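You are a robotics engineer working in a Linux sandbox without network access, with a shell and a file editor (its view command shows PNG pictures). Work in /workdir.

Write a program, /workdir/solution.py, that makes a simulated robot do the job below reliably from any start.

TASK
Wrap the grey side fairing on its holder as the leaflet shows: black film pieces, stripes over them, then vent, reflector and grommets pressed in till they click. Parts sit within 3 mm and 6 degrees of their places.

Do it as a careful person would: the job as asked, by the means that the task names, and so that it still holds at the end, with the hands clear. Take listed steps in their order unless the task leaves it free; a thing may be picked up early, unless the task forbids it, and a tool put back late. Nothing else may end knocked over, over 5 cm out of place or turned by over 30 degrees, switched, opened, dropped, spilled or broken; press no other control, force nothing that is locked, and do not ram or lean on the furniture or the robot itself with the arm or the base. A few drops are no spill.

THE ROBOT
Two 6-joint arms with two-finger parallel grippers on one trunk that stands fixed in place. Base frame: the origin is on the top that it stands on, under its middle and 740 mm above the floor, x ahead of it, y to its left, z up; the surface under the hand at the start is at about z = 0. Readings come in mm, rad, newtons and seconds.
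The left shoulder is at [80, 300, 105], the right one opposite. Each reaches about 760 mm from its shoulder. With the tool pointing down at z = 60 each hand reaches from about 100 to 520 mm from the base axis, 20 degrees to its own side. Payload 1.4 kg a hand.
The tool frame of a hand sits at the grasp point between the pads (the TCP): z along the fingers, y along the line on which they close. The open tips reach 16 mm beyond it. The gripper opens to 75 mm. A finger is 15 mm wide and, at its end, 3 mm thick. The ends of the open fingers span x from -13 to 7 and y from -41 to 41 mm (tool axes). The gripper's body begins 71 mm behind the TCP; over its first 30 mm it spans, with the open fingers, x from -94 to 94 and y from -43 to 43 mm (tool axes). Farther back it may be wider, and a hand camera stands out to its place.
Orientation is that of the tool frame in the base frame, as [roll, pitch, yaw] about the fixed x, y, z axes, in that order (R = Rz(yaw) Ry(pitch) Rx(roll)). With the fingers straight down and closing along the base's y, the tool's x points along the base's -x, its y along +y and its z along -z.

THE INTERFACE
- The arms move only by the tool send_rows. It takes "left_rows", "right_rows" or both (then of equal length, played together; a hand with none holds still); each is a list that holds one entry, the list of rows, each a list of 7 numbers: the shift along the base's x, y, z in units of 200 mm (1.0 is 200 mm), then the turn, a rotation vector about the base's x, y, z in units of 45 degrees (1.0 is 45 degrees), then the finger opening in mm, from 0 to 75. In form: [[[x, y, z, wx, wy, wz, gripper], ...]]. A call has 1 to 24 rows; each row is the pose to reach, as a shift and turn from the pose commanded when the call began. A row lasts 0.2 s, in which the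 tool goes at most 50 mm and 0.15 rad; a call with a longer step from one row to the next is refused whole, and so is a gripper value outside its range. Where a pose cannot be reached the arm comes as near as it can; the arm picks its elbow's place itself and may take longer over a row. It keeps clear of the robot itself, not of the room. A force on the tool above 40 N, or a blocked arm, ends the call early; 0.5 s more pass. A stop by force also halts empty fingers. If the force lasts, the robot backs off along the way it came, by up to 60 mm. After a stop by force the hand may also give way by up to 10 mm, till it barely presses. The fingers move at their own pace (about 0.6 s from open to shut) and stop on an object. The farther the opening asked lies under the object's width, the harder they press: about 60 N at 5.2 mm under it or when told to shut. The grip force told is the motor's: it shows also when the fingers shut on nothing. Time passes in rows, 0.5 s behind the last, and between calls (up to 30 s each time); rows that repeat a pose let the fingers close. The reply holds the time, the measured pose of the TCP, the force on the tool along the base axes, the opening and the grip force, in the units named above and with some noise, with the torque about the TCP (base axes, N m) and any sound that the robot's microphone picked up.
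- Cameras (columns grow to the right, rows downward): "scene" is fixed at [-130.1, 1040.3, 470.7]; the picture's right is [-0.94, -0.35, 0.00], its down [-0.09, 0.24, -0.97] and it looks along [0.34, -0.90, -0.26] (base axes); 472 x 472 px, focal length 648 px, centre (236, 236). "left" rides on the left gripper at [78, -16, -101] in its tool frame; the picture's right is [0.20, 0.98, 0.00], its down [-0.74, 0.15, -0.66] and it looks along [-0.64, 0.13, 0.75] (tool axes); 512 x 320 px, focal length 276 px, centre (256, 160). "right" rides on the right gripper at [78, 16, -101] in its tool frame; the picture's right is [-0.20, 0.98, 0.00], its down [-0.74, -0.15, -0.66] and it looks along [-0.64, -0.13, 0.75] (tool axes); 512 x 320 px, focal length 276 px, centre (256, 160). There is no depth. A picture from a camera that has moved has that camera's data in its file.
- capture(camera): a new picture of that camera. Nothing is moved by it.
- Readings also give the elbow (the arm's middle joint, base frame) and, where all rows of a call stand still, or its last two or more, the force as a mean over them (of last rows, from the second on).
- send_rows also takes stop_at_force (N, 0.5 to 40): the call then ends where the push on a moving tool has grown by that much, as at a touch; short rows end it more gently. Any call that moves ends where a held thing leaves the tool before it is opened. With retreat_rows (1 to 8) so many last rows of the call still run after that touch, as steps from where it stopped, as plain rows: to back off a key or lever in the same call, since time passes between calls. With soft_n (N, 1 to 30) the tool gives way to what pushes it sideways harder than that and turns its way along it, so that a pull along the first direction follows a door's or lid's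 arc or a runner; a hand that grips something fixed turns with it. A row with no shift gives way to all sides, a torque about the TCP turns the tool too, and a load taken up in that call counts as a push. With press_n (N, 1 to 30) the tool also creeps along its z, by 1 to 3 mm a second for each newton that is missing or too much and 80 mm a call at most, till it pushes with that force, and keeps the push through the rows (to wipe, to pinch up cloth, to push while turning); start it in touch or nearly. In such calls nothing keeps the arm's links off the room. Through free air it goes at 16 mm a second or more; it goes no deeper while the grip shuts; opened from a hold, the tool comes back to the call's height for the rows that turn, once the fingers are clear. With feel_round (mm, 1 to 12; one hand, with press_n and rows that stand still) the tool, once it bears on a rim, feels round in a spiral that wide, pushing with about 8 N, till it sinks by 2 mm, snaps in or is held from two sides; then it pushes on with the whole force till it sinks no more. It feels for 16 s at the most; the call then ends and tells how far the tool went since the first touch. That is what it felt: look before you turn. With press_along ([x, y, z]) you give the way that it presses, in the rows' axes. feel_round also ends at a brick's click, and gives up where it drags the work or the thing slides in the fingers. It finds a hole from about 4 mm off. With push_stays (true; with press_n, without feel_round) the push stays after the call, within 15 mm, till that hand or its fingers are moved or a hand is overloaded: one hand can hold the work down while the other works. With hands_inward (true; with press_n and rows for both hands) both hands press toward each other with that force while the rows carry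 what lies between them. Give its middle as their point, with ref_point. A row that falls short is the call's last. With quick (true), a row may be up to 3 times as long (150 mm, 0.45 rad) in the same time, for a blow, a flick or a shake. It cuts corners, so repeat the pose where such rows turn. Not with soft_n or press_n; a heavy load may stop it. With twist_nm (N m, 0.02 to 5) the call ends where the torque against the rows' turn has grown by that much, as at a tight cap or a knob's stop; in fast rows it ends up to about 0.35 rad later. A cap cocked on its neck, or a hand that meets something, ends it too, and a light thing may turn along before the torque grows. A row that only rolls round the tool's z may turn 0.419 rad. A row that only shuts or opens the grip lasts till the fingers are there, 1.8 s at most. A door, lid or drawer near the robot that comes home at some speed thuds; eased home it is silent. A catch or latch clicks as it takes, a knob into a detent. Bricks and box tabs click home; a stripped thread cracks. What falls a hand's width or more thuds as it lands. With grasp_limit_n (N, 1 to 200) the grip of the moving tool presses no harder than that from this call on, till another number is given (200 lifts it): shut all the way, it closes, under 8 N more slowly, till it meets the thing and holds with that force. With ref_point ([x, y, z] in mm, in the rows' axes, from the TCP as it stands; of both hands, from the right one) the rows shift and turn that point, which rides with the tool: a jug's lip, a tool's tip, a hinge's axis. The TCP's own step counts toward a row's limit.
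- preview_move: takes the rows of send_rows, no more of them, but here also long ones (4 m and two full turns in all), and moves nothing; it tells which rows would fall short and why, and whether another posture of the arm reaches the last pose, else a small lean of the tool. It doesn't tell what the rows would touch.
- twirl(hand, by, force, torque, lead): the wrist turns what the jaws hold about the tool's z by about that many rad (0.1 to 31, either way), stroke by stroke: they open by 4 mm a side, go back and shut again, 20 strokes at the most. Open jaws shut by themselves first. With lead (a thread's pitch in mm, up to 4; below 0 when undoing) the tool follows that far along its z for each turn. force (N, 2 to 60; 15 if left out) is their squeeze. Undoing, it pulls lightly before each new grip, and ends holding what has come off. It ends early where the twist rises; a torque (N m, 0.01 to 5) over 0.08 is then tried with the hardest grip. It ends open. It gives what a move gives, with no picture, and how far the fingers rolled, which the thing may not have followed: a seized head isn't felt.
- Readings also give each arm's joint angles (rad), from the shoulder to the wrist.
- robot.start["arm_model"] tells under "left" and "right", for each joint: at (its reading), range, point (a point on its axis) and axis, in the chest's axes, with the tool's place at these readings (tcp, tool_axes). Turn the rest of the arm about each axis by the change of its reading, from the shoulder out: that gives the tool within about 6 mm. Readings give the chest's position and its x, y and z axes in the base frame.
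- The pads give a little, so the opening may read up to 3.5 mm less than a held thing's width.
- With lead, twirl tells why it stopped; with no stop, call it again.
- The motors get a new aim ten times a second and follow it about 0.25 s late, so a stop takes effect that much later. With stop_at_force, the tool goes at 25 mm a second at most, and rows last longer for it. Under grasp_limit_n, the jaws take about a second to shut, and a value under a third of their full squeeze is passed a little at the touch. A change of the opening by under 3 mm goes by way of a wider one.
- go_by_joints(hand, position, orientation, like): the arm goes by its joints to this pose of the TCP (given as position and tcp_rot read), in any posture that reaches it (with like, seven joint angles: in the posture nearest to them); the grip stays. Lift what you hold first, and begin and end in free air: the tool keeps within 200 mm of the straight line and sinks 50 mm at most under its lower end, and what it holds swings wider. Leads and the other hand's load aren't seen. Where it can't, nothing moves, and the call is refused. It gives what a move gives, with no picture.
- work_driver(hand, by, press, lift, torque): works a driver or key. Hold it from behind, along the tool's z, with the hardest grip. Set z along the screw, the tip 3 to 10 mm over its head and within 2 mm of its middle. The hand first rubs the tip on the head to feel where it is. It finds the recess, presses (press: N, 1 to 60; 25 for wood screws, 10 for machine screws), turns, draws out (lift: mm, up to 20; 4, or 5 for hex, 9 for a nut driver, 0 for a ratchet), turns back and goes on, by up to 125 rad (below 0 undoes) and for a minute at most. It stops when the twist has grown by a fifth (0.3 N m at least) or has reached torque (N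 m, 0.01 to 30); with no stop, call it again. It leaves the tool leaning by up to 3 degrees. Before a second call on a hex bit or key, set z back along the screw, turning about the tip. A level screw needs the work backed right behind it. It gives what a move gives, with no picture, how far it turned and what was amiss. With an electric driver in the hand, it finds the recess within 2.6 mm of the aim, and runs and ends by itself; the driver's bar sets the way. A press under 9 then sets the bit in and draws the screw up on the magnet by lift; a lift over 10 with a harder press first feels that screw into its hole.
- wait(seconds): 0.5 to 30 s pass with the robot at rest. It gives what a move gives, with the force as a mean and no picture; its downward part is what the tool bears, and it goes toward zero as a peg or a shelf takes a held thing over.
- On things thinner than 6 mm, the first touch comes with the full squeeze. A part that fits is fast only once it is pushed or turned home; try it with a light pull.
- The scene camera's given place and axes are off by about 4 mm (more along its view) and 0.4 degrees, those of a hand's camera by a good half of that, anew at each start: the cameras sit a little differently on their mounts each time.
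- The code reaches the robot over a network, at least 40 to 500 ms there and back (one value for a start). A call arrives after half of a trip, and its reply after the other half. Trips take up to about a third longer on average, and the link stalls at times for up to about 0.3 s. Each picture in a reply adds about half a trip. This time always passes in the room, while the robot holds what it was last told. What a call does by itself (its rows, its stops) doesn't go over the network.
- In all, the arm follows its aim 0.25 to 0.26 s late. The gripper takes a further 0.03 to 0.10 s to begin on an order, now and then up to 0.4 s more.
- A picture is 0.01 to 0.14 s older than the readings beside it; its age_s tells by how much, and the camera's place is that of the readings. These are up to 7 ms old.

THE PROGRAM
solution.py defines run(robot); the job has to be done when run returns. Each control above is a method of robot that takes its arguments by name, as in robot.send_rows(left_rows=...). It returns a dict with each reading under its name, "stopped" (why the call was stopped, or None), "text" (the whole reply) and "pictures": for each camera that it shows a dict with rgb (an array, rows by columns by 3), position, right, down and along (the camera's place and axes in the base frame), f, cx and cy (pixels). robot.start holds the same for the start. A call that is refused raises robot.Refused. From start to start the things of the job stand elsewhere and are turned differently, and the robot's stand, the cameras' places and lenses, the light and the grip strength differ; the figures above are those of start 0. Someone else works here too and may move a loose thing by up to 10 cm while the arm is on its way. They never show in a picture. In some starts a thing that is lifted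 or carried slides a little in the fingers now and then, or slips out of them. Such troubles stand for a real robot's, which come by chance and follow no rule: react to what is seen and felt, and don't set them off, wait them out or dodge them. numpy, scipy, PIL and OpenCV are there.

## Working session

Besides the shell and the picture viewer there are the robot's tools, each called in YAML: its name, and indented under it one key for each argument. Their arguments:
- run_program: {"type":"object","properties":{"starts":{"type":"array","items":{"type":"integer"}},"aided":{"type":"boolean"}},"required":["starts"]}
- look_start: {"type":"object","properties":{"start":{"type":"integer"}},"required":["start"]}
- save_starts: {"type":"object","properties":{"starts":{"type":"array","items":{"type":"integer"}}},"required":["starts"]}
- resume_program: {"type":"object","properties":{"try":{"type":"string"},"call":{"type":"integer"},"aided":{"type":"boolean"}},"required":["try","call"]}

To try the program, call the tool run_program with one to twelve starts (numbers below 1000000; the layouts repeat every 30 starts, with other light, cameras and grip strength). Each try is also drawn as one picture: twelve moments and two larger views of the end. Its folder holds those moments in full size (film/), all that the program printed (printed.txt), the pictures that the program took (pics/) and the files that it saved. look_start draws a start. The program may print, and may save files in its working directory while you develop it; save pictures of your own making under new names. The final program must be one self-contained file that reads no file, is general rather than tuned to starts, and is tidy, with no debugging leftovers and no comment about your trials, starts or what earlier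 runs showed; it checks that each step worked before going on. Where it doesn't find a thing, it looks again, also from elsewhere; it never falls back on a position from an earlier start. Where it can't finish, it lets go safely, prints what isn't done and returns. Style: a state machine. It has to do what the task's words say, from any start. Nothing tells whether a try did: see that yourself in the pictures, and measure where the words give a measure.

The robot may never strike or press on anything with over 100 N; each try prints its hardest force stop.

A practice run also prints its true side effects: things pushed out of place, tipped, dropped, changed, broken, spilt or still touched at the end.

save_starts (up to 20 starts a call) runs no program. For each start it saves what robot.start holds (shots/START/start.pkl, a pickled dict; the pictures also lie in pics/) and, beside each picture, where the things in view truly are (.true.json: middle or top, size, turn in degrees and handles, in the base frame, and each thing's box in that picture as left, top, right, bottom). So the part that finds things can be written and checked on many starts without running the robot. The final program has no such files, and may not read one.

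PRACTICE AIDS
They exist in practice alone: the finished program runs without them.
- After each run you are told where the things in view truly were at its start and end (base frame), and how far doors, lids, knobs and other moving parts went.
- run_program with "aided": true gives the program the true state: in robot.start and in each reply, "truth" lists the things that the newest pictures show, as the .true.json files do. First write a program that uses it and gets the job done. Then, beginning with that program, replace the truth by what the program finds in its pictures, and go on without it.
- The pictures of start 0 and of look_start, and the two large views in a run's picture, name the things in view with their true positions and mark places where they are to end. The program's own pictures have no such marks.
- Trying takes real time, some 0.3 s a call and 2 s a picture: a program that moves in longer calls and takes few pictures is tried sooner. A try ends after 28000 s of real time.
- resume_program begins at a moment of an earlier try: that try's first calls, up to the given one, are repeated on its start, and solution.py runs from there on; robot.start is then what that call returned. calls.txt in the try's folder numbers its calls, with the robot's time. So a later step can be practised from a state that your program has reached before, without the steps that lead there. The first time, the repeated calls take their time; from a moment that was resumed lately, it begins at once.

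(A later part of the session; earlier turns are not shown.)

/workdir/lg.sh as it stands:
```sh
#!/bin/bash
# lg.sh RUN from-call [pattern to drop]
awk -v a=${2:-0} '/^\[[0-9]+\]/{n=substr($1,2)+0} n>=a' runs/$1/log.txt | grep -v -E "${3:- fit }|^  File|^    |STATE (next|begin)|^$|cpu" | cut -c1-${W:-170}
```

run_program:
  starts: [3,6,11,20,30,39,55,40,61,67,82,73]

```text
start 3: the program ran to its end; ended at 431 s after 218 calls; force stops 0; side effects: none; picture: runs/035_start3/film.png
truly, at the start (base frame, mm): long black film piece middle [434.0, -257.0, 70.0], turned 180.0 degrees; teal vinyl stripe middle [402.0, -413.0, 70.0], turned 180.0 degrees; tapered black film piece middle [429.0, 196.0, 70.0], turned 0.0 degrees; red vinyl stripe middle [391.0, 354.0, 70.0], turned 0.0 degrees; pointed black film piece middle [390.0, 277.0, 70.0], turned 0.0 degrees; short black film piece middle [380.0, -337.0, 70.0], turned 180.0 degrees; black vent grille middle [193.0, 224.0, 10.0], turned 10.0 degrees; orange reflector middle [343.0, 241.0, 10.0], turned 175.0 degrees; rubber grommet middle [345.0, 146.0, 9.0], turned 39.0 degrees; rubber grommet middle [547.0, 66.0, 9.0], turned -1.0 degrees; rubber grommet middle [481.0, -183.0, 16.0], turned -51.0 degrees; liner block middle [459.0, 270.0, 35.0], turned -90.0 degrees; liner block middle [459.0, -330.0, 35.0], turned -90.0 degrees; orange felt squeegee middle [237.0, -358.0, 5.0], turned -59.0 degrees; stepped side panel middle [394.0, -520.0, 64.0], turned -90.0 degrees; grey side fairing middle [318.0, -41.0, 27.0], turned -90.0 degrees
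truly, at the end (base frame, mm): long black film piece middle [281.0, -30.0, 35.0], turned -90.0 degrees; teal vinyl stripe middle [290.0, -31.0, 38.0], turned -90.0 degrees; tapered black film piece middle [429.0, 196.0, 70.0], turned 0.0 degrees; red vinyl stripe middle [391.0, 354.0, 70.0], turned 0.0 degrees; pointed black film piece middle [390.0, 277.0, 70.0], turned 0.0 degrees; short black film piece middle [381.0, -337.0, 70.0], turned 172.0 degrees; black vent grille middle [193.0, 224.0, 10.0], turned 10.0 degrees; orange reflector middle [343.0, 241.0, 10.0], turned 175.0 degrees; rubber grommet middle [345.0, 146.0, 9.0], turned 39.0 degrees; rubber grommet middle [547.0, 66.0, 9.0], turned -1.0 degrees; rubber grommet middle [481.0, -183.0, 16.0], turned -51.0 degrees; liner block middle [457.0, -329.0, 35.0], turned -90.0 degrees; orange felt squeegee middle [237.0, -358.0, 5.0], turned -59.0 degrees; stepped side panel middle [394.0, -520.0, 64.0], turned -90.0 degrees; stepped side panel middle [394.0, -565.0, 64.0], turned -90.0 degrees; liner block middle [459.0, 270.0, 35.0], turned -90.0 degrees
DEV CRASH

start 6: the program ran to its end; ended at 405 s after 227 calls; force stops 0; side effects: none; picture: runs/035_start6/film.png
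truly, at the start (base frame, mm): long black film piece middle [424.0, -256.0, 70.0], turned 174.0 degrees; teal vinyl stripe middle [376.0, -408.0, 70.0], turned 174.0 degrees; tapered black film piece middle [445.0, 241.0, 70.0], turned 5.0 degrees; red vinyl stripe middle [393.0, 398.0, 70.0], turned 5.0 degrees; pointed black film piece middle [399.0, 322.0, 70.0], turned 5.0 degrees; short black film piece middle [364.0, -331.0, 70.0], turned 174.0 degrees; black vent grille middle [355.0, 158.0, 10.0], turned -35.0 degrees; orange reflector middle [225.0, -232.0, 10.0], turned -76.0 degrees; rubber grommet middle [532.0, -121.0, 9.0], turned -19.0 degrees; rubber grommet middle [274.0, -319.0, 18.0], turned -133.0 degrees; liner block middle [441.0, -331.0, 35.0], turned -96.0 degrees; liner block middle [468.0, 321.0, 35.0], turned -85.0 degrees; orange felt squeegee middle [257.0, -331.0, 5.0], turned -100.0 degrees; stepped side panel middle [394.0, -520.0, 64.0], turned -90.0 degrees; grey side fairing middle [318.0, -41.0, 27.0], turned -90.0 degrees; slotted rack middle [385.0, -565.0, 9.0], turned -90.0 degrees
truly, at the end (base frame, mm): long black film piece middle [284.0, -28.0, 36.0], turned -90.0 degrees; teal vinyl stripe middle [291.0, -31.0, 38.0], turned -90.0 degrees; short black film piece middle [367.0, -333.0, 70.0], turned 164.0 degrees; black vent grille middle [355.0, 158.0, 10.0], turned -35.0 degrees; orange reflector middle [225.0, -232.0, 10.0], turned -76.0 degrees; rubber grommet middle [532.0, -121.0, 9.0], turned -19.0 degrees; rubber grommet middle [274.0, -319.0, 18.0], turned -133.0 degrees; liner block middle [440.0, -331.0, 35.0], turned -96.0 degrees; orange felt squeegee middle [257.0, -331.0, 5.0], turned -100.0 degrees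; stepped side panel middle [394.0, -520.0, 64.0], turned -90.0 degrees; liner block middle [468.0, 321.0, 35.0], turned -85.0 degrees; stepped side panel middle [394.0, -565.0, 64.0], turned -90.0 degrees; slotted rack middle [385.0, -565.0, 9.0], turned -90.0 degrees; teal header sign middle [385.0, -610.0, 40.0], turned 0.0 degrees; grey side fairing middle [318.0, -41.0, 27.0], turned -90.0 degrees; fittings board middle [475.0, -30.0, 8.0], turned -90.0 degrees
DEV CRASH

start 11: the program ran to its end; ended at 201 s after 105 calls; force stops 0; side effects: wp front is still touched; picture: runs/035_start11/film.png
truly, at the start (base frame, mm): long black film piece middle [422.0, -244.0, 70.0], turned -178.0 degrees; teal vinyl stripe middle [395.0, -403.0, 70.0], turned -178.0 degrees; tapered black film piece middle [450.0, 247.0, 70.0], turned 22.0 degrees; red vinyl stripe middle [357.0, 383.0, 70.0], turned 22.0 degrees; pointed black film piece middle [385.0, 314.0, 70.0], turned 22.0 degrees; short black film piece middle [371.0, -327.0, 70.0], turned -178.0 degrees; black vent grille middle [254.0, 212.0, 10.0], turned -71.0 degrees; orange reflector middle [536.0, 56.0, 10.0], turned -41.0 degrees; rubber grommet middle [430.0, -89.0, 9.0], turned -77.0 degrees; rubber grommet middle [536.0, -97.0, 9.0], turned -99.0 degrees; rubber grommet middle [432.0, -33.0, 9.0], turned 176.0 degrees; liner block middle [450.0, -317.0, 35.0], turned -88.0 degrees; liner block middle [452.0, 330.0, 35.0], turned -68.0 degrees; stepped side panel middle [394.0, -520.0, 64.0], turned -90.0 degrees; orange felt squeegee middle [195.0, -349.0, 5.0], turned -103.0 degrees; grey side fairing middle [318.0, -41.0, 27.0], turned -90.0 degrees
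truly, at the end (base frame, mm): long black film piece middle [275.0, -26.0, 98.0], turned 159.0 degrees; teal vinyl stripe middle [396.0, -403.0, 70.0], turned -178.0 degrees; tapered black film piece middle [450.0, 247.0, 70.0], turned 22.0 degrees; red vinyl stripe middle [357.0, 383.0, 70.0], turned 22.0 degrees; pointed black film piece middle [385.0, 314.0, 70.0], turned 22.0 degrees; short black film piece middle [371.0, -327.0, 70.0], turned -178.0 degrees; black vent grille middle [254.0, 212.0, 10.0], turned -71.0 degrees; orange reflector middle [536.0, 56.0, 10.0], turned -41.0 degrees; rubber grommet middle [430.0, -89.0, 9.0], turned -77.0 degrees; rubber grommet middle [536.0, -97.0, 9.0], turned -99.0 degrees; rubber grommet middle [432.0, -33.0, 9.0], turned 176.0 degrees; grey side fairing middle [317.0, -41.0, 27.0], turned -90.0 degrees; fittings board middle [475.0, -30.0, 8.0], turned -90.0 degrees; orange felt squeegee middle [195.0, -349.0, 5.0], turned -103.0 degrees; liner block middle [452.0, 330.0, 35.0], turned -68.0 degrees; liner block middle [450.0, -317.0, 35.0], turned -88.0 degrees
DEV CRASH

start 20: the program ran to its end; ended at 187 s after 97 calls; force stops 0; side effects: wp front is still touched; picture: runs/035_start20/film.png
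truly, at the start (base frame, mm): long black film piece middle [393.0, -365.0, 70.0], turned -178.0 degrees; teal vinyl stripe middle [366.0, -524.0, 70.0], turned -178.0 degrees; tapered black film piece middle [393.0, 139.0, 70.0], turned 2.0 degrees; red vinyl stripe middle [351.0, 298.0, 70.0], turned 2.0 degrees; pointed black film piece middle [352.0, 221.0, 70.0], turned 2.0 degrees; short black film piece middle [342.0, -448.0, 70.0], turned -178.0 degrees; black vent grille middle [242.0, 141.0, 10.0], turned -125.0 degrees; rubber grommet middle [237.0, 44.0, 9.0], turned 10.0 degrees; rubber grommet middle [484.0, -80.0, 9.0], turned -161.0 degrees; rubber grommet middle [490.0, -258.0, 9.0], turned -60.0 degrees; liner block middle [422.0, 216.0, 35.0], turned -88.0 degrees; liner block middle [421.0, -438.0, 35.0], turned -88.0 degrees; fittings board middle [425.0, -130.0, 8.0], turned -90.0 degrees; grey side fairing middle [268.0, -141.0, 27.0], turned -90.0 degrees; side fairing leaflet middle [619.0, -130.0, 133.0], turned -90.0 degrees; stepped side panel middle [344.0, -620.0, 64.0], turned -90.0 degrees
truly, at the end (base frame, mm): long black film piece middle [215.0, -161.0, 90.0], turned 133.0 degrees; teal vinyl stripe middle [366.0, -524.0, 70.0], turned -178.0 degrees; tapered black film piece middle [393.0, 139.0, 70.0], turned 2.0 degrees; red vinyl stripe middle [351.0, 298.0, 70.0], turned 2.0 degrees; pointed black film piece middle [352.0, 221.0, 70.0], turned 2.0 degrees; short black film piece middle [342.0, -448.0, 70.0], turned -178.0 degrees; black vent grille middle [242.0, 141.0, 10.0], turned -125.0 degrees; rubber grommet middle [237.0, 44.0, 9.0], turned 10.0 degrees; rubber grommet middle [484.0, -80.0, 9.0], turned -161.0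 degrees; rubber grommet middle [490.0, -258.0, 9.0], turned -60.0 degrees; grey side fairing middle [268.0, -141.0, 27.0], turned -90.0 degrees; fittings board middle [425.0, -130.0, 8.0], turned -90.0 degrees; orange felt squeegee middle [171.0, -363.0, 5.0], turned -87.0 degrees; liner block middle [422.0, 216.0, 35.0], turned -88.0 degrees; side fairing leaflet middle [619.0, -130.0, 133.0], turned -90.0 degrees; liner block middle [421.0, -438.0, 35.0], turned -88.0 degrees
DEV CRASH

start 30: the program ran to its end; ended at 305 s after 168 calls; force stops 0; side effects: none; picture: runs/035_start30/film.png
truly, at the start (base frame, mm): long black film piece middle [366.0, -440.0, 70.0], turned -175.0 degrees; teal vinyl stripe middle [350.0, -600.0, 70.0], turned -175.0 degrees; tapered black film piece middle [260.0, 109.0, 70.0], turned -12.0 degrees; pointed black film piece middle [242.0, 194.0, 70.0], turned -12.0 degrees; short black film piece middle [321.0, -525.0, 70.0], turned -175.0 degrees; black vent grille middle [477.0, -164.0, 10.0], turned -94.0 degrees; orange reflector middle [436.0, -359.0, 10.0], turned -151.0 degrees; rubber grommet middle [488.0, -302.0, 9.0], turned -144.0 degrees; rubber grommet middle [378.0, -189.0, 9.0], turned 175.0 degrees; rubber grommet middle [444.0, 72.0, 9.0], turned 175.0 degrees; liner block middle [305.0, 174.0, 35.0], turned -102.0 degrees; orange felt squeegee middle [95.0, -416.0, 5.0], turned -88.0 degrees; liner block middle [399.0, -511.0, 35.0], turned -85.0 degrees; stepped side panel middle [344.0, -670.0, 64.0], turned -90.0 degrees; stepped side panel middle [344.0, -715.0, 64.0], turned -90.0 degrees; slotted rack middle [335.0, -715.0, 9.0], turned -90.0 degrees
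truly, at the end (base frame, mm): long black film piece middle [366.0, -440.0, 70.0], turned -175.0 degrees; teal vinyl stripe middle [350.0, -600.0, 70.0], turned -175.0 degrees; tapered black film piece middle [284.0, -189.0, 44.0], turned -100.0 degrees; red vinyl stripe middle [256.0, 271.0, 70.0], turned -12.0 degrees; pointed black film piece middle [242.0, 194.0, 70.0], turned -12.0 degrees; short black film piece middle [321.0, -525.0, 70.0], turned -175.0 degrees; black vent grille middle [477.0, -164.0, 10.0], turned -94.0 degrees; orange reflector middle [436.0, -359.0, 10.0], turned -151.0 degrees; rubber grommet middle [488.0, -302.0, 9.0], turned -144.0 degrees; rubber grommet middle [378.0, -189.0, 9.0], turned 175.0 degrees; grey side fairing middle [244.0, -185.0, 33.0], turned -100.0 degrees; fittings board middle [425.0, -180.0, 8.0], turned -90.0 degrees; cross screwdriver middle [250.0, 528.0, 15.0], turned 0.0 degrees; liner block middle [305.0, 174.0, 35.0], turned -102.0 degrees; liner block middle [399.0, -511.0, 35.0], turned -85.0 degrees; orange felt squeegee middle [95.0, -416.0, 5.0], turned -88.0 degrees
DEV CRASH

start 39: the program ran to its end; ended at 164 s after 77 calls; force stops 0; side effects: wp back is still touched; picture: runs/035_start39/film.png
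truly, at the start (base frame, mm): long black film piece middle [429.0, -144.0, 70.0], turned 176.0 degrees; teal vinyl stripe middle [386.0, -298.0, 70.0], turned 176.0 degrees; tapered black film piece middle [403.0, 302.0, 70.0], turned 32.0 degrees; red vinyl stripe middle [290.0, 421.0, 70.0], turned 32.0 degrees; pointed black film piece middle [331.0, 358.0, 70.0], turned 32.0 degrees; short black film piece middle [371.0, -221.0, 70.0], turned 176.0 degrees; black vent grille middle [540.0, 67.0, 10.0], turned 95.0 degrees; orange reflector middle [427.0, 137.0, 10.0], turned 176.0 degrees; rubber grommet middle [534.0, -70.0, 9.0], turned 76.0 degrees; rubber grommet middle [425.0, 20.0, 9.0], turned -143.0 degrees; liner block middle [392.0, 385.0, 35.0], turned -58.0 degrees; liner block middle [448.0, -218.0, 35.0], turned -94.0 degrees; stepped side panel middle [394.0, -420.0, 64.0], turned -90.0 degrees; stepped side panel middle [394.0, -465.0, 64.0], turned -90.0 degrees; slotted rack middle [385.0, -465.0, 9.0], turned -90.0 degrees; teal header sign middle [385.0, -510.0, 40.0], turned 0.0 degrees
truly, at the end (base frame, mm): tapered black film piece middle [390.0, 48.0, 72.0], turned -84.0 degrees; red vinyl stripe middle [290.0, 420.0, 70.0], turned 32.0 degrees; pointed black film piece middle [331.0, 357.0, 70.0], turned 32.0 degrees; black vent grille middle [540.0, 67.0, 10.0], turned 95.0 degrees; orange reflector middle [427.0, 137.0, 10.0], turned 176.0 degrees; rubber grommet middle [534.0, -70.0, 9.0], turned 76.0 degrees; rubber grommet middle [425.0, 20.0, 9.0], turned -143.0 degrees; rubber grommet middle [315.0, -187.0, 9.0], turned -143.0 degrees; grey side fairing middle [318.0, 59.0, 27.0], turned -90.0 degrees; fittings board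 middle [475.0, 70.0, 8.0], turned -90.0 degrees; liner block middle [448.0, -218.0, 35.0], turned -94.0 degrees; orange felt squeegee middle [166.0, -169.0, 5.0], turned -57.0 degrees; side fairing leaflet middle [669.0, 70.0, 133.0], turned -90.0 degrees; liner block middle [392.0, 384.0, 35.0], turned -58.0 degrees; stepped side panel middle [394.0, -420.0, 64.0], turned -90.0 degrees
DEV CRASH

start 55: the program ran to its end; ended at 367 s after 205 calls; force stops 0; side effects: wp red is still touched; picture: runs/035_start55/film.png
truly, at the start (base frame, mm): long black film piece middle [433.0, -267.0, 70.0], turned 176.0 degrees; teal vinyl stripe middle [391.0, -421.0, 70.0], turned 176.0 degrees; tapered black film piece middle [376.0, 271.0, 70.0], turned 36.0 degrees; red vinyl stripe middle [255.0, 380.0, 70.0], turned 36.0 degrees; pointed black film piece middle [300.0, 321.0, 70.0], turned 36.0 degrees; short black film piece middle [375.0, -344.0, 70.0], turned 176.0 degrees; black vent grille middle [475.0, 65.0, 19.0], turned -90.0 degrees; orange reflector middle [286.0, 145.0, 10.0], turned -24.0 degrees; rubber grommet middle [435.0, -56.0, 9.0], turned 91.0 degrees; rubber grommet middle [248.0, -240.0, 9.0], turned -100.0 degrees; liner block middle [359.0, 352.0, 35.0], turned -54.0 degrees; liner block middle [453.0, -341.0, 35.0], turned -94.0 degrees; orange felt squeegee middle [221.0, -327.0, 5.0], turned -112.0 degrees; stepped side panel middle [394.0, -520.0, 64.0], turned -90.0 degrees; stepped side panel middle [394.0, -565.0, 64.0], turned -90.0 degrees; grey side fairing middle [318.0, -41.0, 27.0], turned -90.0 degrees
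truly, at the end (base frame, mm): teal vinyl stripe middle [391.0, -421.0, 70.0], turned 176.0 degrees; tapered black film piece middle [358.0, -37.0, 35.0], turned -90.0 degrees; red vinyl stripe middle [353.0, -38.0, 48.0], turned -92.0 degrees; pointed black film piece middle [300.0, 322.0, 70.0], turned 36.0 degrees; short black film piece middle [375.0, -344.0, 70.0], turned 176.0 degrees; black vent grille middle [475.0, 65.0, 19.0], turned -90.0 degrees; orange reflector middle [286.0, 145.0, 10.0], turned -24.0 degrees; rubber grommet middle [435.0, -56.0, 9.0], turned 91.0 degrees; rubber grommet middle [248.0, -240.0, 9.0], turned -100.0 degrees; grey side fairing middle [318.0, -40.0, 27.0], turned -90.0 degrees; fittings board middle [475.0, -30.0, 8.0], turned -90.0 degrees; liner block middle [453.0, -341.0, 35.0], turned -94.0 degrees; side fairing leaflet middle [669.0, -30.0, 133.0], turned -90.0 degrees; orange felt squeegee middle [221.0, -327.0, 5.0], turned -112.0 degrees; liner block middle [359.0, 352.0, 35.0], turned -54.0 degrees; stepped side panel middle [394.0, -520.0, 64.0], turned -90.0 degrees
DEV CRASH

start 40: the program ran to its end; ended at 494 s after 264 calls; force stops 0; side effects: none; picture: runs/035_start40/film.png
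truly, at the start (base frame, mm): long black film piece middle [417.0, -307.0, 70.0], turned 178.0 degrees; teal vinyl stripe middle [379.0, -462.0, 70.0], turned 178.0 degrees; tapered black film piece middle [411.0, 183.0, 70.0], turned 3.0 degrees; red vinyl stripe middle [366.0, 342.0, 70.0], turned 3.0 degrees; pointed black film piece middle [368.0, 265.0, 70.0], turned 3.0 degrees; short black film piece middle [361.0, -385.0, 70.0], turned 178.0 degrees; black vent grille middle [471.0, 17.0, 19.0], turned -88.0 degrees; orange reflector middle [310.0, -297.0, 10.0], turned -82.0 degrees; rubber grommet middle [284.0, 161.0, 9.0], turned 66.0 degrees; rubber grommet middle [349.0, 90.0, 9.0], turned 14.0 degrees; rubber grommet middle [543.0, -177.0, 9.0], turned -139.0 degrees; liner block middle [438.0, 261.0, 35.0], turned -87.0 degrees; liner block middle [439.0, -380.0, 35.0], turned -92.0 degrees; grey side fairing middle [318.0, -91.0, 27.0], turned -90.0 degrees; fittings board middle [475.0, -78.0, 8.0], turned -88.0 degrees; stepped side panel middle [394.0, -570.0, 64.0], turned -90.0 degrees
truly, at the end (base frame, mm): long black film piece middle [417.0, -307.0, 70.0], turned 178.0 degrees; teal vinyl stripe middle [379.0, -462.0, 70.0], turned 178.0 degrees; tapered black film piece middle [358.0, -87.0, 35.0], turned -90.0 degrees; red vinyl stripe middle [350.0, -86.0, 38.0], turned -91.0 degrees; pointed black film piece middle [315.0, 7.0, 33.0], turned -89.0 degrees; short black film piece middle [361.0, -385.0, 70.0], turned 178.0 degrees; black vent grille middle [471.0, 17.0, 19.0], turned -88.0 degrees; rubber grommet middle [284.0, 161.0, 9.0], turned 66.0 degrees; rubber grommet middle [349.0, 90.0, 9.0], turned 14.0 degrees;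 rubber grommet middle [543.0, -177.0, 9.0], turned -139.0 degrees; liner block middle [439.0, -380.0, 35.0], turned -92.0 degrees; liner block middle [439.0, 261.0, 35.0], turned -87.0 degrees; orange felt squeegee middle [215.0, -329.0, 5.0], turned -99.0 degrees; stepped side panel middle [394.0, -570.0, 64.0], turned -90.0 degrees; stepped side panel middle [394.0, -615.0, 64.0], turned -90.0 degrees; slotted rack middle [385.0, -615.0, 9.0], turned -90.0 degrees

start 61: the program ran to its end; ended at 526 s after 251 calls; force stops 0; side effects: none; picture: runs/035_start61/film.png
truly, at the start (base frame, mm): long black film piece middle [424.0, -187.0, 70.0], turned -177.0 degrees; teal vinyl stripe middle [401.0, -346.0, 70.0], turned -177.0 degrees; tapered black film piece middle [387.0, 330.0, 70.0], turned -18.0 degrees; red vinyl stripe middle [400.0, 491.0, 70.0], turned -18.0 degrees; pointed black film piece middle [380.0, 416.0, 70.0], turned -18.0 degrees; short black film piece middle [375.0, -270.0, 70.0], turned -177.0 degrees; black vent grille middle [536.0, 139.0, 10.0], turned 104.0 degrees; orange reflector middle [250.0, -118.0, 10.0], turned -18.0 degrees; rubber grommet middle [237.0, -228.0, 13.0], turned 106.0 degrees; rubber grommet middle [536.0, -78.0, 9.0], turned -60.0 degrees; liner block middle [453.0, -259.0, 35.0], turned -87.0 degrees; liner block middle [439.0, 390.0, 35.0], turned -108.0 degrees; stepped side panel middle [394.0, -420.0, 64.0], turned -90.0 degrees; stepped side panel middle [394.0, -465.0, 64.0], turned -90.0 degrees; orange felt squeegee middle [244.0, -243.0, 5.0], turned -82.0 degrees; slotted rack middle [385.0, -465.0, 9.0], turned -90.0 degrees
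truly, at the end (base frame, mm): long black film piece middle [283.0, 69.0, 35.0], turned -89.0 degrees; teal vinyl stripe middle [399.0, -345.0, 70.0], turned -177.0 degrees; tapered black film piece middle [387.0, 330.0, 70.0], turned -18.0 degrees; red vinyl stripe middle [400.0, 491.0, 70.0], turned -18.0 degrees; pointed black film piece middle [315.0, 153.0, 34.0], turned -88.0 degrees; short black film piece middle [323.0, -16.0, 34.0], turned -90.0 degrees; black vent grille middle [536.0, 139.0, 10.0], turned 104.0 degrees; orange reflector middle [250.0, -118.0, 10.0], turned -18.0 degrees; rubber grommet middle [329.0, -137.0, 9.0], turned -169.0 degrees; rubber grommet middle [536.0, -78.0, 9.0], turned -60.0 degrees; stepped side panel middle [394.0, -420.0, 64.0], turned -90.0 degrees; stepped side panel middle [394.0, -465.0, 64.0], turned -90.0 degrees; liner block middle [439.0, 391.0, 35.0], turned -108.0 degrees; teal header sign middle [385.0, -510.0, 40.0], turned 0.0 degrees; slotted rack middle [385.0, -465.0, 9.0], turned -90.0 degrees; liner block middle [452.0, -259.0, 35.0], turned -87.0 degrees

start 67: the program ran to its end; ended at 272 s after 147 calls; force stops 0; side effects: wp tail is still touched; picture: runs/035_start67/film.png
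truly, at the start (base frame, mm): long black film piece middle [424.0, -469.0, 70.0], turned -178.0 degrees; teal vinyl stripe middle [399.0, -628.0, 70.0], turned -178.0 degrees; tapered black film piece middle [409.0, 34.0, 70.0], turned -8.0 degrees; red vinyl stripe middle [395.0, 196.0, 70.0], turned -8.0 degrees; short black film piece middle [374.0, -552.0, 70.0], turned -178.0 degrees; black vent grille middle [204.0, -28.0, 10.0], turned -113.0 degrees; orange reflector middle [541.0, -348.0, 10.0], turned 128.0 degrees; rubber grommet middle [324.0, -55.0, 9.0], turned -87.0 degrees; rubber grommet middle [236.0, -619.0, 9.0], turned -32.0 degrees; rubber grommet middle [535.0, -220.0, 9.0], turned 40.0 degrees; orange felt squeegee middle [146.0, -462.0, 5.0], turned -124.0 degrees; liner block middle [450.0, 102.0, 35.0], turned -98.0 degrees; cross screwdriver middle [300.0, 478.0, 15.0], turned 0.0 degrees; liner block middle [452.0, -542.0, 35.0], turned -88.0 degrees; stepped side panel middle [394.0, -720.0, 64.0], turned -90.0 degrees; slotted rack middle [385.0, -765.0, 9.0], turned -90.0 degrees
truly, at the end (base frame, mm): long black film piece middle [425.0, -470.0, 70.0], turned -178.0 degrees; tapered black film piece middle [409.0, 34.0, 70.0], turned -8.0 degrees; red vinyl stripe middle [395.0, 195.0, 70.0], turned -8.0 degrees; pointed black film piece middle [314.0, -148.0, 35.0], turned -90.0 degrees; short black film piece middle [323.0, -316.0, 42.0], turned -89.0 degrees; black vent grille middle [204.0, -28.0, 10.0], turned -113.0 degrees; orange reflector middle [541.0, -348.0, 10.0], turned 128.0 degrees; rubber grommet middle [324.0, -55.0, 9.0], turned -87.0 degrees; rubber grommet middle [535.0, -220.0, 9.0], turned 40.0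 degrees; grey side fairing middle [318.0, -242.0, 27.0], turned -90.0 degrees; orange felt squeegee middle [146.0, -462.0, 5.0], turned -124.0 degrees; fittings board middle [475.0, -230.0, 8.0], turned -90.0 degrees; liner block middle [453.0, -542.0, 35.0], turned -88.0 degrees; side fairing leaflet middle [669.0, -230.0, 133.0], turned -90.0 degrees; stepped side panel middle [394.0, -720.0, 64.0], turned -90.0 degrees; liner block middle [450.0, 102.0, 35.0], turned -98.0 degrees
DEV CRASH

start 82: the program ran to its end; ended at 253 s after 119 calls; force stops 0; side effects: none; picture: runs/035_start82/film.png
truly, at the start (base frame, mm): long black film piece middle [434.0, -307.0, 70.0], turned 180.0 degrees; teal vinyl stripe middle [402.0, -464.0, 70.0], turned -180.0 degrees; tapered black film piece middle [336.0, 217.0, 70.0], turned -7.0 degrees; red vinyl stripe middle [319.0, 378.0, 70.0], turned -7.0 degrees; pointed black film piece middle [310.0, 300.0, 70.0], turned -7.0 degrees; short black film piece middle [380.0, -388.0, 70.0], turned -180.0 degrees; orange reflector middle [519.0, -229.0, 10.0], turned -58.0 degrees; rubber grommet middle [506.0, 98.0, 9.0], turned 27.0 degrees; rubber grommet middle [531.0, -129.0, 9.0], turned 6.0 degrees; rubber grommet middle [248.0, -284.0, 9.0], turned 144.0 degrees; liner block middle [375.0, 286.0, 35.0], turned -97.0 degrees; liner block middle [459.0, -380.0, 35.0], turned -90.0 degrees; orange felt squeegee middle [284.0, -369.0, 5.0], turned -91.0 degrees; grey side fairing middle [318.0, -91.0, 27.0], turned -90.0 degrees; fittings board middle [475.0, -80.0, 8.0], turned -90.0 degrees; stepped side panel middle [394.0, -570.0, 64.0], turned -90.0 degrees
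truly, at the end (base frame, mm): long black film piece middle [433.0, -307.0, 70.0], turned 180.0 degrees; teal vinyl stripe middle [401.0, -464.0, 70.0], turned 180.0 degrees; tapered black film piece middle [336.0, 217.0, 70.0], turned -7.0 degrees; red vinyl stripe middle [319.0, 378.0, 70.0], turned -7.0 degrees; pointed black film piece middle [315.0, 4.0, 34.0], turned -89.0 degrees; short black film piece middle [393.0, -393.0, 71.0], turned 172.0 degrees; black vent grille middle [211.0, 133.0, 10.0], turned 8.0 degrees; orange reflector middle [519.0, -229.0, 10.0], turned -58.0 degrees; rubber grommet middle [531.0, -129.0, 9.0], turned 6.0 degrees; rubber grommet middle [248.0, -284.0, 9.0], turned 144.0 degrees; liner block middle [458.0, -380.0, 35.0], turned -90.0 degrees; orange felt squeegee middle [284.0, -369.0, 5.0], turned -91.0 degrees; liner block middle [375.0, 286.0, 35.0], turned -97.0 degrees; stepped side panel middle [394.0, -570.0, 64.0], turned -90.0 degrees; stepped side panel middle [394.0, -615.0, 64.0], turned -90.0 degrees; slotted rack middle [385.0, -615.0, 9.0], turned -90.0 degrees
DEV CRASH

start 73: the program ran to its end; ended at 271 s after 139 calls; force stops 0; side effects: wp tail is still touched; picture: runs/035_start73/film.png
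truly, at the start (base frame, mm): long black film piece middle [407.0, -217.0, 70.0], turned 177.0 degrees; teal vinyl stripe middle [366.0, -372.0, 70.0], turned 177.0 degrees; tapered black film piece middle [400.0, 248.0, 70.0], turned 4.0 degrees; red vinyl stripe middle [352.0, 406.0, 70.0], turned 4.0 degrees; pointed black film piece middle [356.0, 330.0, 70.0], turned 4.0 degrees; short black film piece middle [350.0, -295.0, 70.0], turned 177.0 degrees; black vent grille middle [149.0, 255.0, 10.0], turned 45.0 degrees; orange reflector middle [535.0, 70.0, 10.0], turned -136.0 degrees; rubber grommet middle [248.0, 195.0, 9.0], turned 51.0 degrees; rubber grommet middle [430.0, 86.0, 9.0], turned 29.0 degrees; rubber grommet middle [522.0, -113.0, 9.0], turned 31.0 degrees; liner block middle [426.0, 327.0, 35.0], turned -86.0 degrees; liner block middle [427.0, -291.0, 35.0], turned -93.0 degrees; orange felt squeegee middle [262.0, -289.0, 5.0], turned -61.0 degrees; stepped side panel middle [394.0, -470.0, 64.0], turned -90.0 degrees; stepped side panel middle [394.0, -515.0, 64.0], turned -90.0 degrees
truly, at the end (base frame, mm): long black film piece middle [407.0, -217.0, 70.0], turned 176.0 degrees; teal vinyl stripe middle [365.0, -371.0, 70.0], turned 176.0 degrees; tapered black film piece middle [401.0, 248.0, 70.0], turned 4.0 degrees; pointed black film piece middle [315.0, 105.0, 34.0], turned -89.0 degrees; short black film piece middle [326.0, -65.0, 72.0], turned -91.0 degrees; black vent grille middle [149.0, 255.0, 10.0], turned 45.0 degrees; orange reflector middle [535.0, 70.0, 10.0], turned -136.0 degrees; grey side fairing middle [317.0, 8.0, 27.0], turned -90.0 degrees; fittings board middle [475.0, 20.0, 8.0], turned -90.0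 degrees; orange felt squeegee middle [262.0, -289.0, 5.0], turned -61.0 degrees; liner block middle [427.0, -291.0, 35.0], turned -94.0 degrees; side fairing leaflet middle [669.0, 20.0, 133.0], turned -90.0 degrees; liner block middle [426.0, 327.0, 35.0], turned -86.0 degrees; stepped side panel middle [394.0, -470.0, 64.0], turned -90.0 degrees; slotted rack middle [385.0, -515.0, 9.0], turned -90.0 degrees; stepped side panel middle [394.0, -515.0, 64.0], turned -90.0 degrees
DEV CRASH
```

```bash
cd /workdir; for s in 3 6 11 20 30 39 55 40 61 67 82 73; do echo "== $s"; grep -E "FINAL|Trouble:|Error|lags|STATE (lift)| ! |plan " runs/035_start$s/log.txt | grep -v raise | cut -c1-170; done
```

```text
== 3
[52] plan long film edge 1 pitch [35. 35. 35. 35. 35. 35. 35. 35.] roll [0. 0. 0. 0. 0. 0. 0. 0.] skew 0 side 1
[67] lags [4, 1, 1, 1, 0]
[83] STATE lift long film t 170.3
[148] FINAL long film x y deg [-1.07  1.88 -0.29] corner 3.1
[149] plan teal stripe edge 1 pitch [35. 35. 35. 35. 35. 35. 35. 35.] roll [0. 0. 0. 0. 0. 0. 0. 0.] skew -10 side 1
[164] lags [1, 1, 2, 1, 3]
[203] FINAL teal stripe x y deg [-1.1   0.54  0.51] corner 1.5
[204] plan short film edge 1 pitch [35. 35. 35. 35. 35. 35. 40. 40.] roll [0. 0. 0. 0. 0. 0. 0. 0.] skew -20 side 1
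[214]   ! send_rows ['right_rows'] stopped in row 11 (right hand): the held thing left the tool; the commanded pose is now the measured one
<run_path>.Trouble: the short film is still on its liner
== 6
[51] plan long film edge 1 pitch [35. 35. 35. 35. 35. 35. 35. 35.] roll [0. 0. 0. 0. 0. 0. 0. 0.] skew 0 side 1
[65] lags [3, 1, 1, 0, 2]
[121] FINAL long film x y deg [ 0.72 -1.19  0.05] corner 2.0
[122] plan teal stripe edge 1 pitch [35. 35. 35. 35. 35. 35. 35. 35.] roll [0. 0. 0. 0. 0. 0. 0. 0.] skew 0 side 1
[137] lags [1, 1, 1, 1, 1]
[177] STATE lift teal stripe t 317.2
[213] FINAL teal stripe x y deg [-1.34 -1.02 -0.15] corner 1.9
[214] plan short film edge 1 pitch [35. 35. 35. 35. 40. 50. 55. 60.] roll [0. 0. 0. 0. 0. 0. 0. 0.] skew -10 side 1
[223]   ! send_rows ['right_rows'] stopped in row 12 (right hand): the held thing left the tool; the commanded pose is now the measured one
<run_path>.Trouble: the short film is still on its liner
== 11
[51] plan long film edge 1 pitch [35. 35. 35. 35. 35. 35. 35. 35.] roll [0. 0. 0. 0. 0. 0. 0. 0.] skew 0 side 1
[66] lags [3, 2, 2, 0, 1]
[74] STATE lift long film t 149.9
[93] STATE lift long film t 177.0
<run_path>.Trouble: the long film is not to be seen on the fairing
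== 20
[50] plan long film edge 1 pitch [35. 35. 35. 35. 40. 45. 55. 40.] roll [0. 0. 0. 0. 0. 0. 0. 0.] skew 20 side 1
[64] lags [2, 0, 1, 2, 1]
[84] STATE lift long film t 151.5
<run_path>.Trouble: the long film is not to be seen on the fairing
== 30
[52] plan tapered film edge 1 pitch [50. 40. 35. 30. 20. 35. 40. 40.] roll [0. 0. 0. 0. 0. 0. 0. 1.] skew -20 side -1
[65] lags [1, 1, 1, 3, 1]
[75] STATE lift tapered film t 132.2
[82] STATE lift tapered film t 143.8
[93] STATE lift tapered film t 159.0
[100] STATE lift tapered film t 171.0
[117] STATE lift tapered film t 191.8
<run_path>.Trouble: the tapered film is not to be seen on the fairing
== 39
[51] plan tapered film edge 1 pitch [70. 25. 30. 30. 20. 35. 35. 35.] roll [-1.  0.  0.  0.  0.  1.  1.  1.] skew -10 side -1
[66] lags [2, 9, 9, 9, 1]
<run_path>.Trouble: the tapered film is not to be seen on the fairing
== 55
[50] plan tapered film edge 1 pitch [35. 35. 35. 30. 35. 35. 30. 30.] roll [0. 0. 0. 0. 0. 0. 0. 0.] skew 20 side 1
[63] lags [2, 2, 1, 0, 2]
[72] STATE lift tapered film t 146.8
[121] FINAL tapered film x y deg [ 1.07  0.2  -0.15] corner 1.2
[122] plan red stripe edge 1 pitch [55. 45. 40. 35. 30. 30. 30. 30.] roll [-1.  0.  0.  0.  0.  0.  0.  0.] skew 10 side 1
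[137] lags [2, 3, 4, 4, 5]
<run_path>.Trouble: a pose is out of reach of the left arm
== 40
[49] plan tapered film edge 1 pitch [35. 35. 35. 35. 35. 35. 35. 35.] roll [0. 0. 0. 0. 0. 0. 0. 0.] skew 10 side 1
[63] lags [3, 1, 2, 0, 1]
[77] STATE lift tapered film t 142.6
[98] STATE lift tapered film t 172.2
[141] FINAL tapered film x y deg [-0.77  0.68  0.49] corner 1.6
[142] plan red stripe edge 1 pitch [35. 35. 35. 35. 35. 35. 35. 40.] roll [0. 0. 0. 0. 0. 0. 0. 0.] skew 0 side -1
[156] lags [0, 0, 1, 0, 1]
[209] FINAL red stripe x y deg [-0.83  0.07 -1.51] corner 1.4
[210] plan pointed film edge 1 pitch [35. 35. 35. 35. 35. 40. 45. 50.] roll [0. 0. 0. 0. 0. 0. 0. 0.] skew 0 side -1
[224] lags [8, 3, 1, 3, 0]
[263] FINAL pointed film x y deg [-4.32 -0.02  1.12] corner 5.0
== 61
[51] plan pointed film edge 1 pitch [35. 35. 35. 35. 40. 45. 50. 55.] roll [0. 0. 0. 0. 0. 0. 0. 0.] skew -10 side -1
[65] lags [3, 0, 4, 2, 1]
[111] FINAL pointed film x y deg [ 0.87 -0.73  1.52] corner 2.7
[111] plan short film edge 1 pitch [35. 35. 35. 35. 40. 45. 50. 55.] roll [0. 0. 0. 0. 0. 0. 0. 0.] skew 0 side 1
[124] lags [10, 1, 1, 0, 2]
[171] FINAL short film x y deg [ 0.13  0.24 -0.26] corner 0.7
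[172] plan long film edge 1 pitch [35. 35. 35. 35. 35. 35. 35. 35.] roll [0. 0. 0. 0. 0. 0. 0. 0.] skew 0 side 1
[187] lags [1, 0, 0, 1, 1]
[197] STATE lift long film t 405.7
[250] FINAL long film x y deg [-1.19 -0.73  0.2 ] corner 2.3
== 67
[48] plan pointed film edge 1 pitch [35. 35. 35. 35. 35. 40. 45. 45.] roll [0. 0. 0. 0. 0. 0. 0. 0.] skew 10 side 1
[63] lags [1, 1, 0, 0, 1]
[110] FINAL pointed film x y deg [ 1.26 -1.06 -0.12] corner 2.0
[110] plan short film edge 1 pitch [35. 35. 35. 35. 40. 40. 40. 45.] roll [0. 0. 0. 0. 0. 0. 0. 0.] skew -30 side 1
[125] lags [9, 21, 0, 1, 3]
<run_path>.Trouble: the left arm cannot reach the short film
== 82
[50] plan pointed film edge 1 pitch [35. 35. 35. 35. 35. 35. 40. 45.] roll [0. 0. 0. 0. 0. 0. 0. 0.] skew -10 side -1
[63] lags [1, 1, 2, 0, 2]
[105] FINAL pointed film x y deg [-0.89  0.11  0.28] corner 1.7
[105] plan short film edge 1 pitch [35. 35. 35. 35. 35. 35. 40. 45.] roll [0. 0. 0. 0. 0. 0. 0. 0.] skew -30 side 1
[116]   ! send_rows ['right_rows'] stopped in row 5 (right hand): the held thing left the tool; the commanded pose is now the measured one
<run_path>.Trouble: the short film is still on its liner
== 73
[54] plan pointed film edge 1 pitch [35. 35. 35. 35. 40. 50. 55. 65.] roll [0. 0. 0. 0. 0. 0. 0. 0.] skew 10 side -1
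[68] lags [1, 0, 1, 2, 2]
[114] FINAL pointed film x y deg [-2.18 -0.06  1.05] corner 2.9
[114] plan short film edge 1 pitch [40. 40. 40. 40. 40. 55. 60. 65.] roll [0. 0. 0. 0. 0. 0. 0. 0.] skew 0 side 1
[128] lags [8, 21, 0, 0, 1]
<run_path>.Trouble: the short film is not to be seen on the fairing
```

```bash
cd /workdir && ls -l --time-style=full-iso runs/035_start*/log.txt | cut -c40-100; for s in 3 11 20; do echo "== $s"; W=130 ./lg.sh 035_start$s 50 " fit |lags|STATE (sm|check|pe|ca|pi|app)|Traceback" | head -48; done
```

```text
23 22:08:43.881996419 +0000 runs/035_start11/log.txt
23 22:08:39.685996607 +0000 runs/035_start20/log.txt
23 22:14:14.101981589 +0000 runs/035_start3/log.txt
23 22:11:32.625988841 +0000 runs/035_start30/log.txt
23 22:07:50.733998806 +0000 runs/035_start39/log.txt
23 22:16:54.485974386 +0000 runs/035_start40/log.txt
23 22:13:34.297983377 +0000 runs/035_start55/log.txt
23 22:13:49.817982680 +0000 runs/035_start6/log.txt
23 22:19:03.485968593 +0000 runs/035_start61/log.txt
23 22:11:18.149989491 +0000 runs/035_start67/log.txt
23 22:10:58.321990381 +0000 runs/035_start73/log.txt
23 22:09:58.041993088 +0000 runs/035_start82/log.txt
== 3
[52] plan long film edge 1 pitch [35. 35. 35. 35. 35. 35. 35. 35.] roll [0. 0. 0. 0. 0. 0. 0. 0.] skew 0 side 1
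[54] see_block True moved [ 1.63  1.45 -1.84] tool off [-27.77   0.74  17.89]
[56] see_block True moved [-0.66 -0.86  0.31] tool off [ 0.39  0.83 -0.8 ]
[68] STATE land long film t 146.2
[71] meas L0.70 r0 tip  -4.4   2.2 tab  -4.7   0.7   0.0 hd  1.1 sl 23 off [0. 0. 0.] skew 0 F
[73] meas L0.70 r1 tip  -0.8  -1.5 tab  -0.8  -0.3   0.7 hd -0.0 sl 25 off [ 4.2 -1.   0.7] skew -1 F
[75] meas L0.60 r0 tip   3.0   1.1 tab   2.2   2.7  -0.1 hd  0.1 sl 11 off [5.5 1.2 0.7] skew -1 F
[77] meas L0.60 r1 tip   1.2  -0.1 tab   0.1   1.4  -1.6 hd  0.5 sl  9 off [2.4 0.4 1.3] skew -1 F
[79] meas L0.60 r2 tip  -1.6  -3.0 tab  -1.6   0.5  -0.1 hd -0.4 sl 10 off [1.4 1.  1.9] skew -2 F
[81] meas L0.60 r3 tip  -1.1  -0.5 tab  -1.6   1.7  -1.1 hd -0.3 sl 10 off [3.4 1.7 2.2] skew -1 F
[83] meas L0.50 r0 tip   1.5   1.5 tab   1.1   1.5  -0.7 hd  0.2 sl  1 off [4.2 1.7 2.5] skew -1 F
[83] STATE lift long film t 170.3
[84] STATE land long film t 175.6
[86] meas L0.70 r0 tip  -3.1   6.6 tab   0.2   0.8   4.4 hd  3.0 sl 28 off [4.2 1.7 2.5] skew -1 F
[88] meas L0.70 r1 tip   1.4  -3.5 tab   2.9  -1.5   2.2 hd -0.3 sl 25 off [ 8.1 -1.5  1.9] skew -4 F
[90] meas L0.60 r0 tip   3.0   0.2 tab   2.4   2.1   1.1 hd -0.4 sl 14 off [7.2 2.1 1.3] skew -4 F
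[92] meas L0.60 r1 tip  -0.3   0.7 tab  -1.2   1.1  -2.1 hd  0.6 sl  8 off [3.  0.5 1.4] skew -3 F
[94] meas L0.50 r0 tip  -1.5   1.3 tab  -1.7   3.0  -0.9 hd -0.7 sl  1 off [2.1 1.2 2.2] skew -4 F
[96] meas L0.42 r0 tip  -1.7   1.1 tab  -2.0   2.3  -0.4 hd -0.6 sl  0 off [ 2.1 -0.4  2.2] skew -4 F
[98] meas L0.34 r0 tip  -1.6   1.1 tab  -1.7   2.7  -0.5 hd -0.7 sl -1 off [ 2.1 -1.1  2.4] skew -4 F
[100] meas L0.26 r0 tip  -1.7   1.1 tab  -1.4   2.5   1.0 hd -0.7 sl -0 off [ 2.1 -2.1  2.5] skew -4 F
[102] meas L0.18 r0 tip  -1.6   1.3 tab  -1.0   2.4   1.9 hd -0.4 sl -0 off [ 2.1 -1.5  2.6] skew -4 F
[104] meas L0.10 r0 tip  -1.7   1.3 tab  -1.3   2.2   1.0 hd -0.4 sl -0 off [ 2.1 -1.6  2.2] skew -4 F
[106] meas L0.00 r0 tip  -1.7   1.4 tab  -1.4   2.2   1.1 hd -0.4 sl -1 off [ 2.1 -1.3  2.2] skew -4 F
[108] meas L0.00 r1 tip  -1.5   1.3 tab  -1.3   2.3   0.6 hd -0.4 sl -1 off [ 2.1 -0.9  2.7] skew -4 F
[110] meas L0.00 r2 tip  -1.5   1.3 tab  -1.2   2.4   1.1 hd -0.5 sl -0 off [ 2.1 -0.6  2.9] skew -4 F
[112] meas L0.00 r3 tip  -1.6   1.2 tab  -1.3   2.5   1.1 hd -0.5 sl -0 off [ 2.1 -0.6  2.6] skew -4 F
[114] meas L0.00 r4 tip  -1.6   1.2 tab  -1.4   2.4   1.1 hd -0.5 sl -0 off [ 2.1 -0.3  2.6] skew -4 F
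[116] meas L0.00 r5 tip  -1.6   1.0 tab  -1.4   2.4   0.4 hd -0.6 sl -1 off [ 2.1 -0.8  2.3] skew -4 F
[118] meas L0.00 r6 tip  -1.5   0.8 tab  -1.3   2.6   0.4 hd -0.7 sl -1 off [ 2.1 -0.8  2.4] skew -4 F
[120] meas L0.00 r7 tip  -1.4   0.8 tab  -1.1   2.7   0.5 hd -0.8 sl -1 off [ 2.1 -1.3  2.2] skew -4 F
[122] meas L0.00 r8 tip  -1.7   0.9 tab  -1.5   2.6   0.3 hd -0.7 sl -1 off [ 2.1 -1.1  2.4] skew -4 F
[124] meas L0.00 r9 tip  -1.6   0.9 tab  -1.4   2.5   0.9 hd -0.7 sl -1 off [ 2.1 -1.   2.5] skew -4 F
[126] meas L0.00 r10 tip  -1.7   0.9 tab  -1.5   2.5   0.6 hd -0.7 sl -1 off [ 2.1 -1.3  2.5] skew -4 F
[130] dab left 5 off [ 2.1   0.36 -0.18] lean 0 force [-0.8 -0.7  6.3]
[145] dab left 25 off [ 2.67  0.76 -1.  ] lean 0 force [-1.9 -1.1  5.7]
[148] FINAL long film x y deg [-1.07  1.88 -0.29] corner 3.1
[149] plan teal stripe edge 1 pitch [35. 35. 35. 35. 35. 35. 35. 35.] roll [0. 0. 0. 0. 0. 0. 0. 0.] skew -10 side 1
[151] see_block True moved [-0.1   0.01 -1.4 ] tool off [-24.65   4.43  18.96]
[153] see_block True moved [0.07 1.52 0.46] tool off [ 0.01 -0.58 -1.67]
[165] STATE land teal stripe t 333.2
[168] meas L0.70 r0 tip  -4.6   2.5 tab  -4.2   2.0   0.5 hd  0.7 sl 36 off [0. 0. 0.] skew -10 F
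[170] meas L0.60 r0 tip  -0.7  -1.1 tab  -0.3  -0.6   0.8 hd -0.3 sl 28 off [ 2.9 -1.8  0.3] skew -11 F
[172] meas L0.50 r0 tip  -0.7   0.9 tab  -0.3  -0.1   0.8 hd  0.9 sl 21 off [ 2.9 -1.7  0.5] skew -10 F
[174] meas L0.42 r0 tip  -0.8  -1.1 tab  -0.6  -1.6   0.8 hd  0.4 sl 16 off [ 2.7 -1.3  0.4] skew -11 F
[176] meas L0.34 r0 tip  -1.3  -0.5 tab  -1.1  -0.3   1.0 hd  0.0 sl 11 off [ 1.8 -0.6 -0.3] skew -12 F
[178] meas L0.34 r1 tip  -1.0  -1.3 tab  -0.9  -1.0   0.9 hd -0.1 sl 11 off [ 2.1 -0.4 -0.4] skew -12 F
[180] meas L0.34 r2 tip  -0.4  -0.6 tab  -0.3  -0.4   0.9 hd -0.0 sl 11 off [ 3.   0.2 -0.4] skew -12 F
== 11
[51] plan long film edge 1 pitch [35. 35. 35. 35. 35. 35. 35. 35.] roll [0. 0. 0. 0. 0. 0. 0. 0.] skew 0 side 1
[53] see_block True moved [ 0.76 -1.02 -2.3 ] tool off [-26.82   2.8   19.88]
[55] see_block True moved [-0.79 -1.33  0.83] tool off [ 0.32  0.64 -1.  ]
[67] STATE land long film t 135.2
[70] meas L0.70 r0 tip  -2.0  -1.5 tab  -3.1  -1.4  -0.1 hd  1.0 sl 24 off [0. 0. 0.] skew 0 F
[72] meas L0.60 r0 tip   0.4  -0.7 tab  -1.3   0.9  -0.3 hd -0.1 sl 14 off [1.3 1.6 0.6] skew -1 F
[74] meas L0.50 r0 tip   0.3  -2.5 tab  -0.8   0.0  -0.9 hd -1.0 sl  1 off [0.3 0.9 0.9] skew -1 F
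[74] STATE lift long film t 149.9
[75] STATE land long film t 154.7
[77] meas L0.70 r0 tip  -6.5  -2.5 tab   0.1  -1.1   1.1 hd -0.4 sl 15 off [0.3 0.9 0.9] skew -1 F
[79] meas L0.70 r1 tip  -1.5   1.4 tab   3.9  -1.1  -1.6 hd  0.9 sl 10 off [7.2 0.5 1.3] skew -0 F
[81] meas L0.70 r2 tip  -3.9  -0.1 tab   2.2   0.1   2.4 hd -1.6 sl 19 off [7.8 0.6 2. ] skew -1 F
[83] meas L0.60 r0 tip   0.3   0.2 tab   8.1  -3.2   0.4 hd -0.0 sl  3 off [10.6 -1.7  1.1] skew 0 F
[85] meas L0.60 r1 tip  -0.3   0.4 tab   4.0  -1.8   1.9 hd -1.0 sl  9 off [ 9.9 -2.6  1.4] skew 0 F
[87] meas L0.60 r2 tip   0.1   0.3 tab   4.6  -3.3   1.2 hd -0.9 sl  9 off [11.1 -3.7  0.6] skew 1 F
[89] meas L0.60 r3 tip   0.1   0.2 tab   4.1  -4.2   1.3 hd -1.5 sl 10 off [11.2 -6.4 -0.2] skew 2 F
[91] meas L0.60 r4 tip  -0.2   0.1 tab   2.0  -1.2   0.4 hd -1.6 sl 10 off [ 11.  -10.1  -1.2] skew 4 F
[93] meas L0.50 r0 tip   3.7  -1.5 tab   5.9  -1.2  -0.4 hd -2.8 sl  1 off [ 10.3 -13.4  -1.9] skew 5 F
[93] STATE lift long film t 177.0
[94] STATE land long film t 181.9
[97] measure FAILED
[99] measure FAILED
[101] measure FAILED
[103] measure FAILED
[105] measure FAILED
<run_path>.Trouble: the long film is not to be seen on the fairing
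== 20
[50] plan long film edge 1 pitch [35. 35. 35. 35. 40. 45. 55. 40.] roll [0. 0. 0. 0. 0. 0. 0. 0.] skew 20 side 1
[52] see_block True moved [-0.49 -0.26 -1.09] tool off [-22.52 -10.04  17.51]
[54] see_block True moved [-0.22  0.78  0.05] tool off [ 0.71 -1.    0.74]
[65] STATE land long film t 123.3
[68] meas L0.70 r0 tip  -1.7  -1.2 tab  -3.0  -3.2  -0.7 hd  2.3 sl 22 off [0. 0. 0.] skew 20 F
[70] meas L0.60 r0 tip  -0.1  -2.5 tab  -1.5   2.6  -0.0 hd -0.8 sl 11 off [1.6 4.4 0.4] skew 17 F
[72] meas L0.60 r1 tip  -0.8  -0.4 tab  -2.0   2.8  -0.2 hd -0.7 sl 11 off [0.6 6.  0.4] skew 18 F
[74] meas L0.60 r2 tip  -1.4  -0.0 tab  -2.0   1.3   0.1 hd -0.2 sl 10 off [1.  4.7 0.5] skew 19 F
[76] meas L0.60 r3 tip  -0.1   1.2 tab  -1.0   1.1  -0.3 hd -0.2 sl 11 off [2.6 4.1 0.8] skew 19 F
[78] meas L0.50 r0 tip  -0.1   2.0 tab  -0.8   0.9  -1.0 hd  0.2 sl  0 off [2.2 2.9 0.8] skew 20 F
[80] meas L0.42 r0 tip  -0.0   2.3 tab  -0.8   1.1  -0.3 hd  0.4 sl -0 off [2.2 2.6 1.2] skew 20 F
[82] meas L0.34 r0 tip  -0.2   2.3 tab  -0.5   1.1   0.2 hd  0.5 sl -0 off [2.2 1.6 1.2] skew 20 F
[84] meas L0.26 r0 tip   0.2   2.4 tab   0.0   1.2   0.9 hd  0.5 sl -0 off [2.2 1.4 1.5] skew 20 F
[84] STATE lift long film t 151.5
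[85] STATE land long film t 157.1
[87] measure FAILED
[89] measure FAILED
[91] measure FAILED
[94] measure FAILED
[97] measure FAILED
<run_path>.Trouble: the long film is not to be seen on the fairing
```

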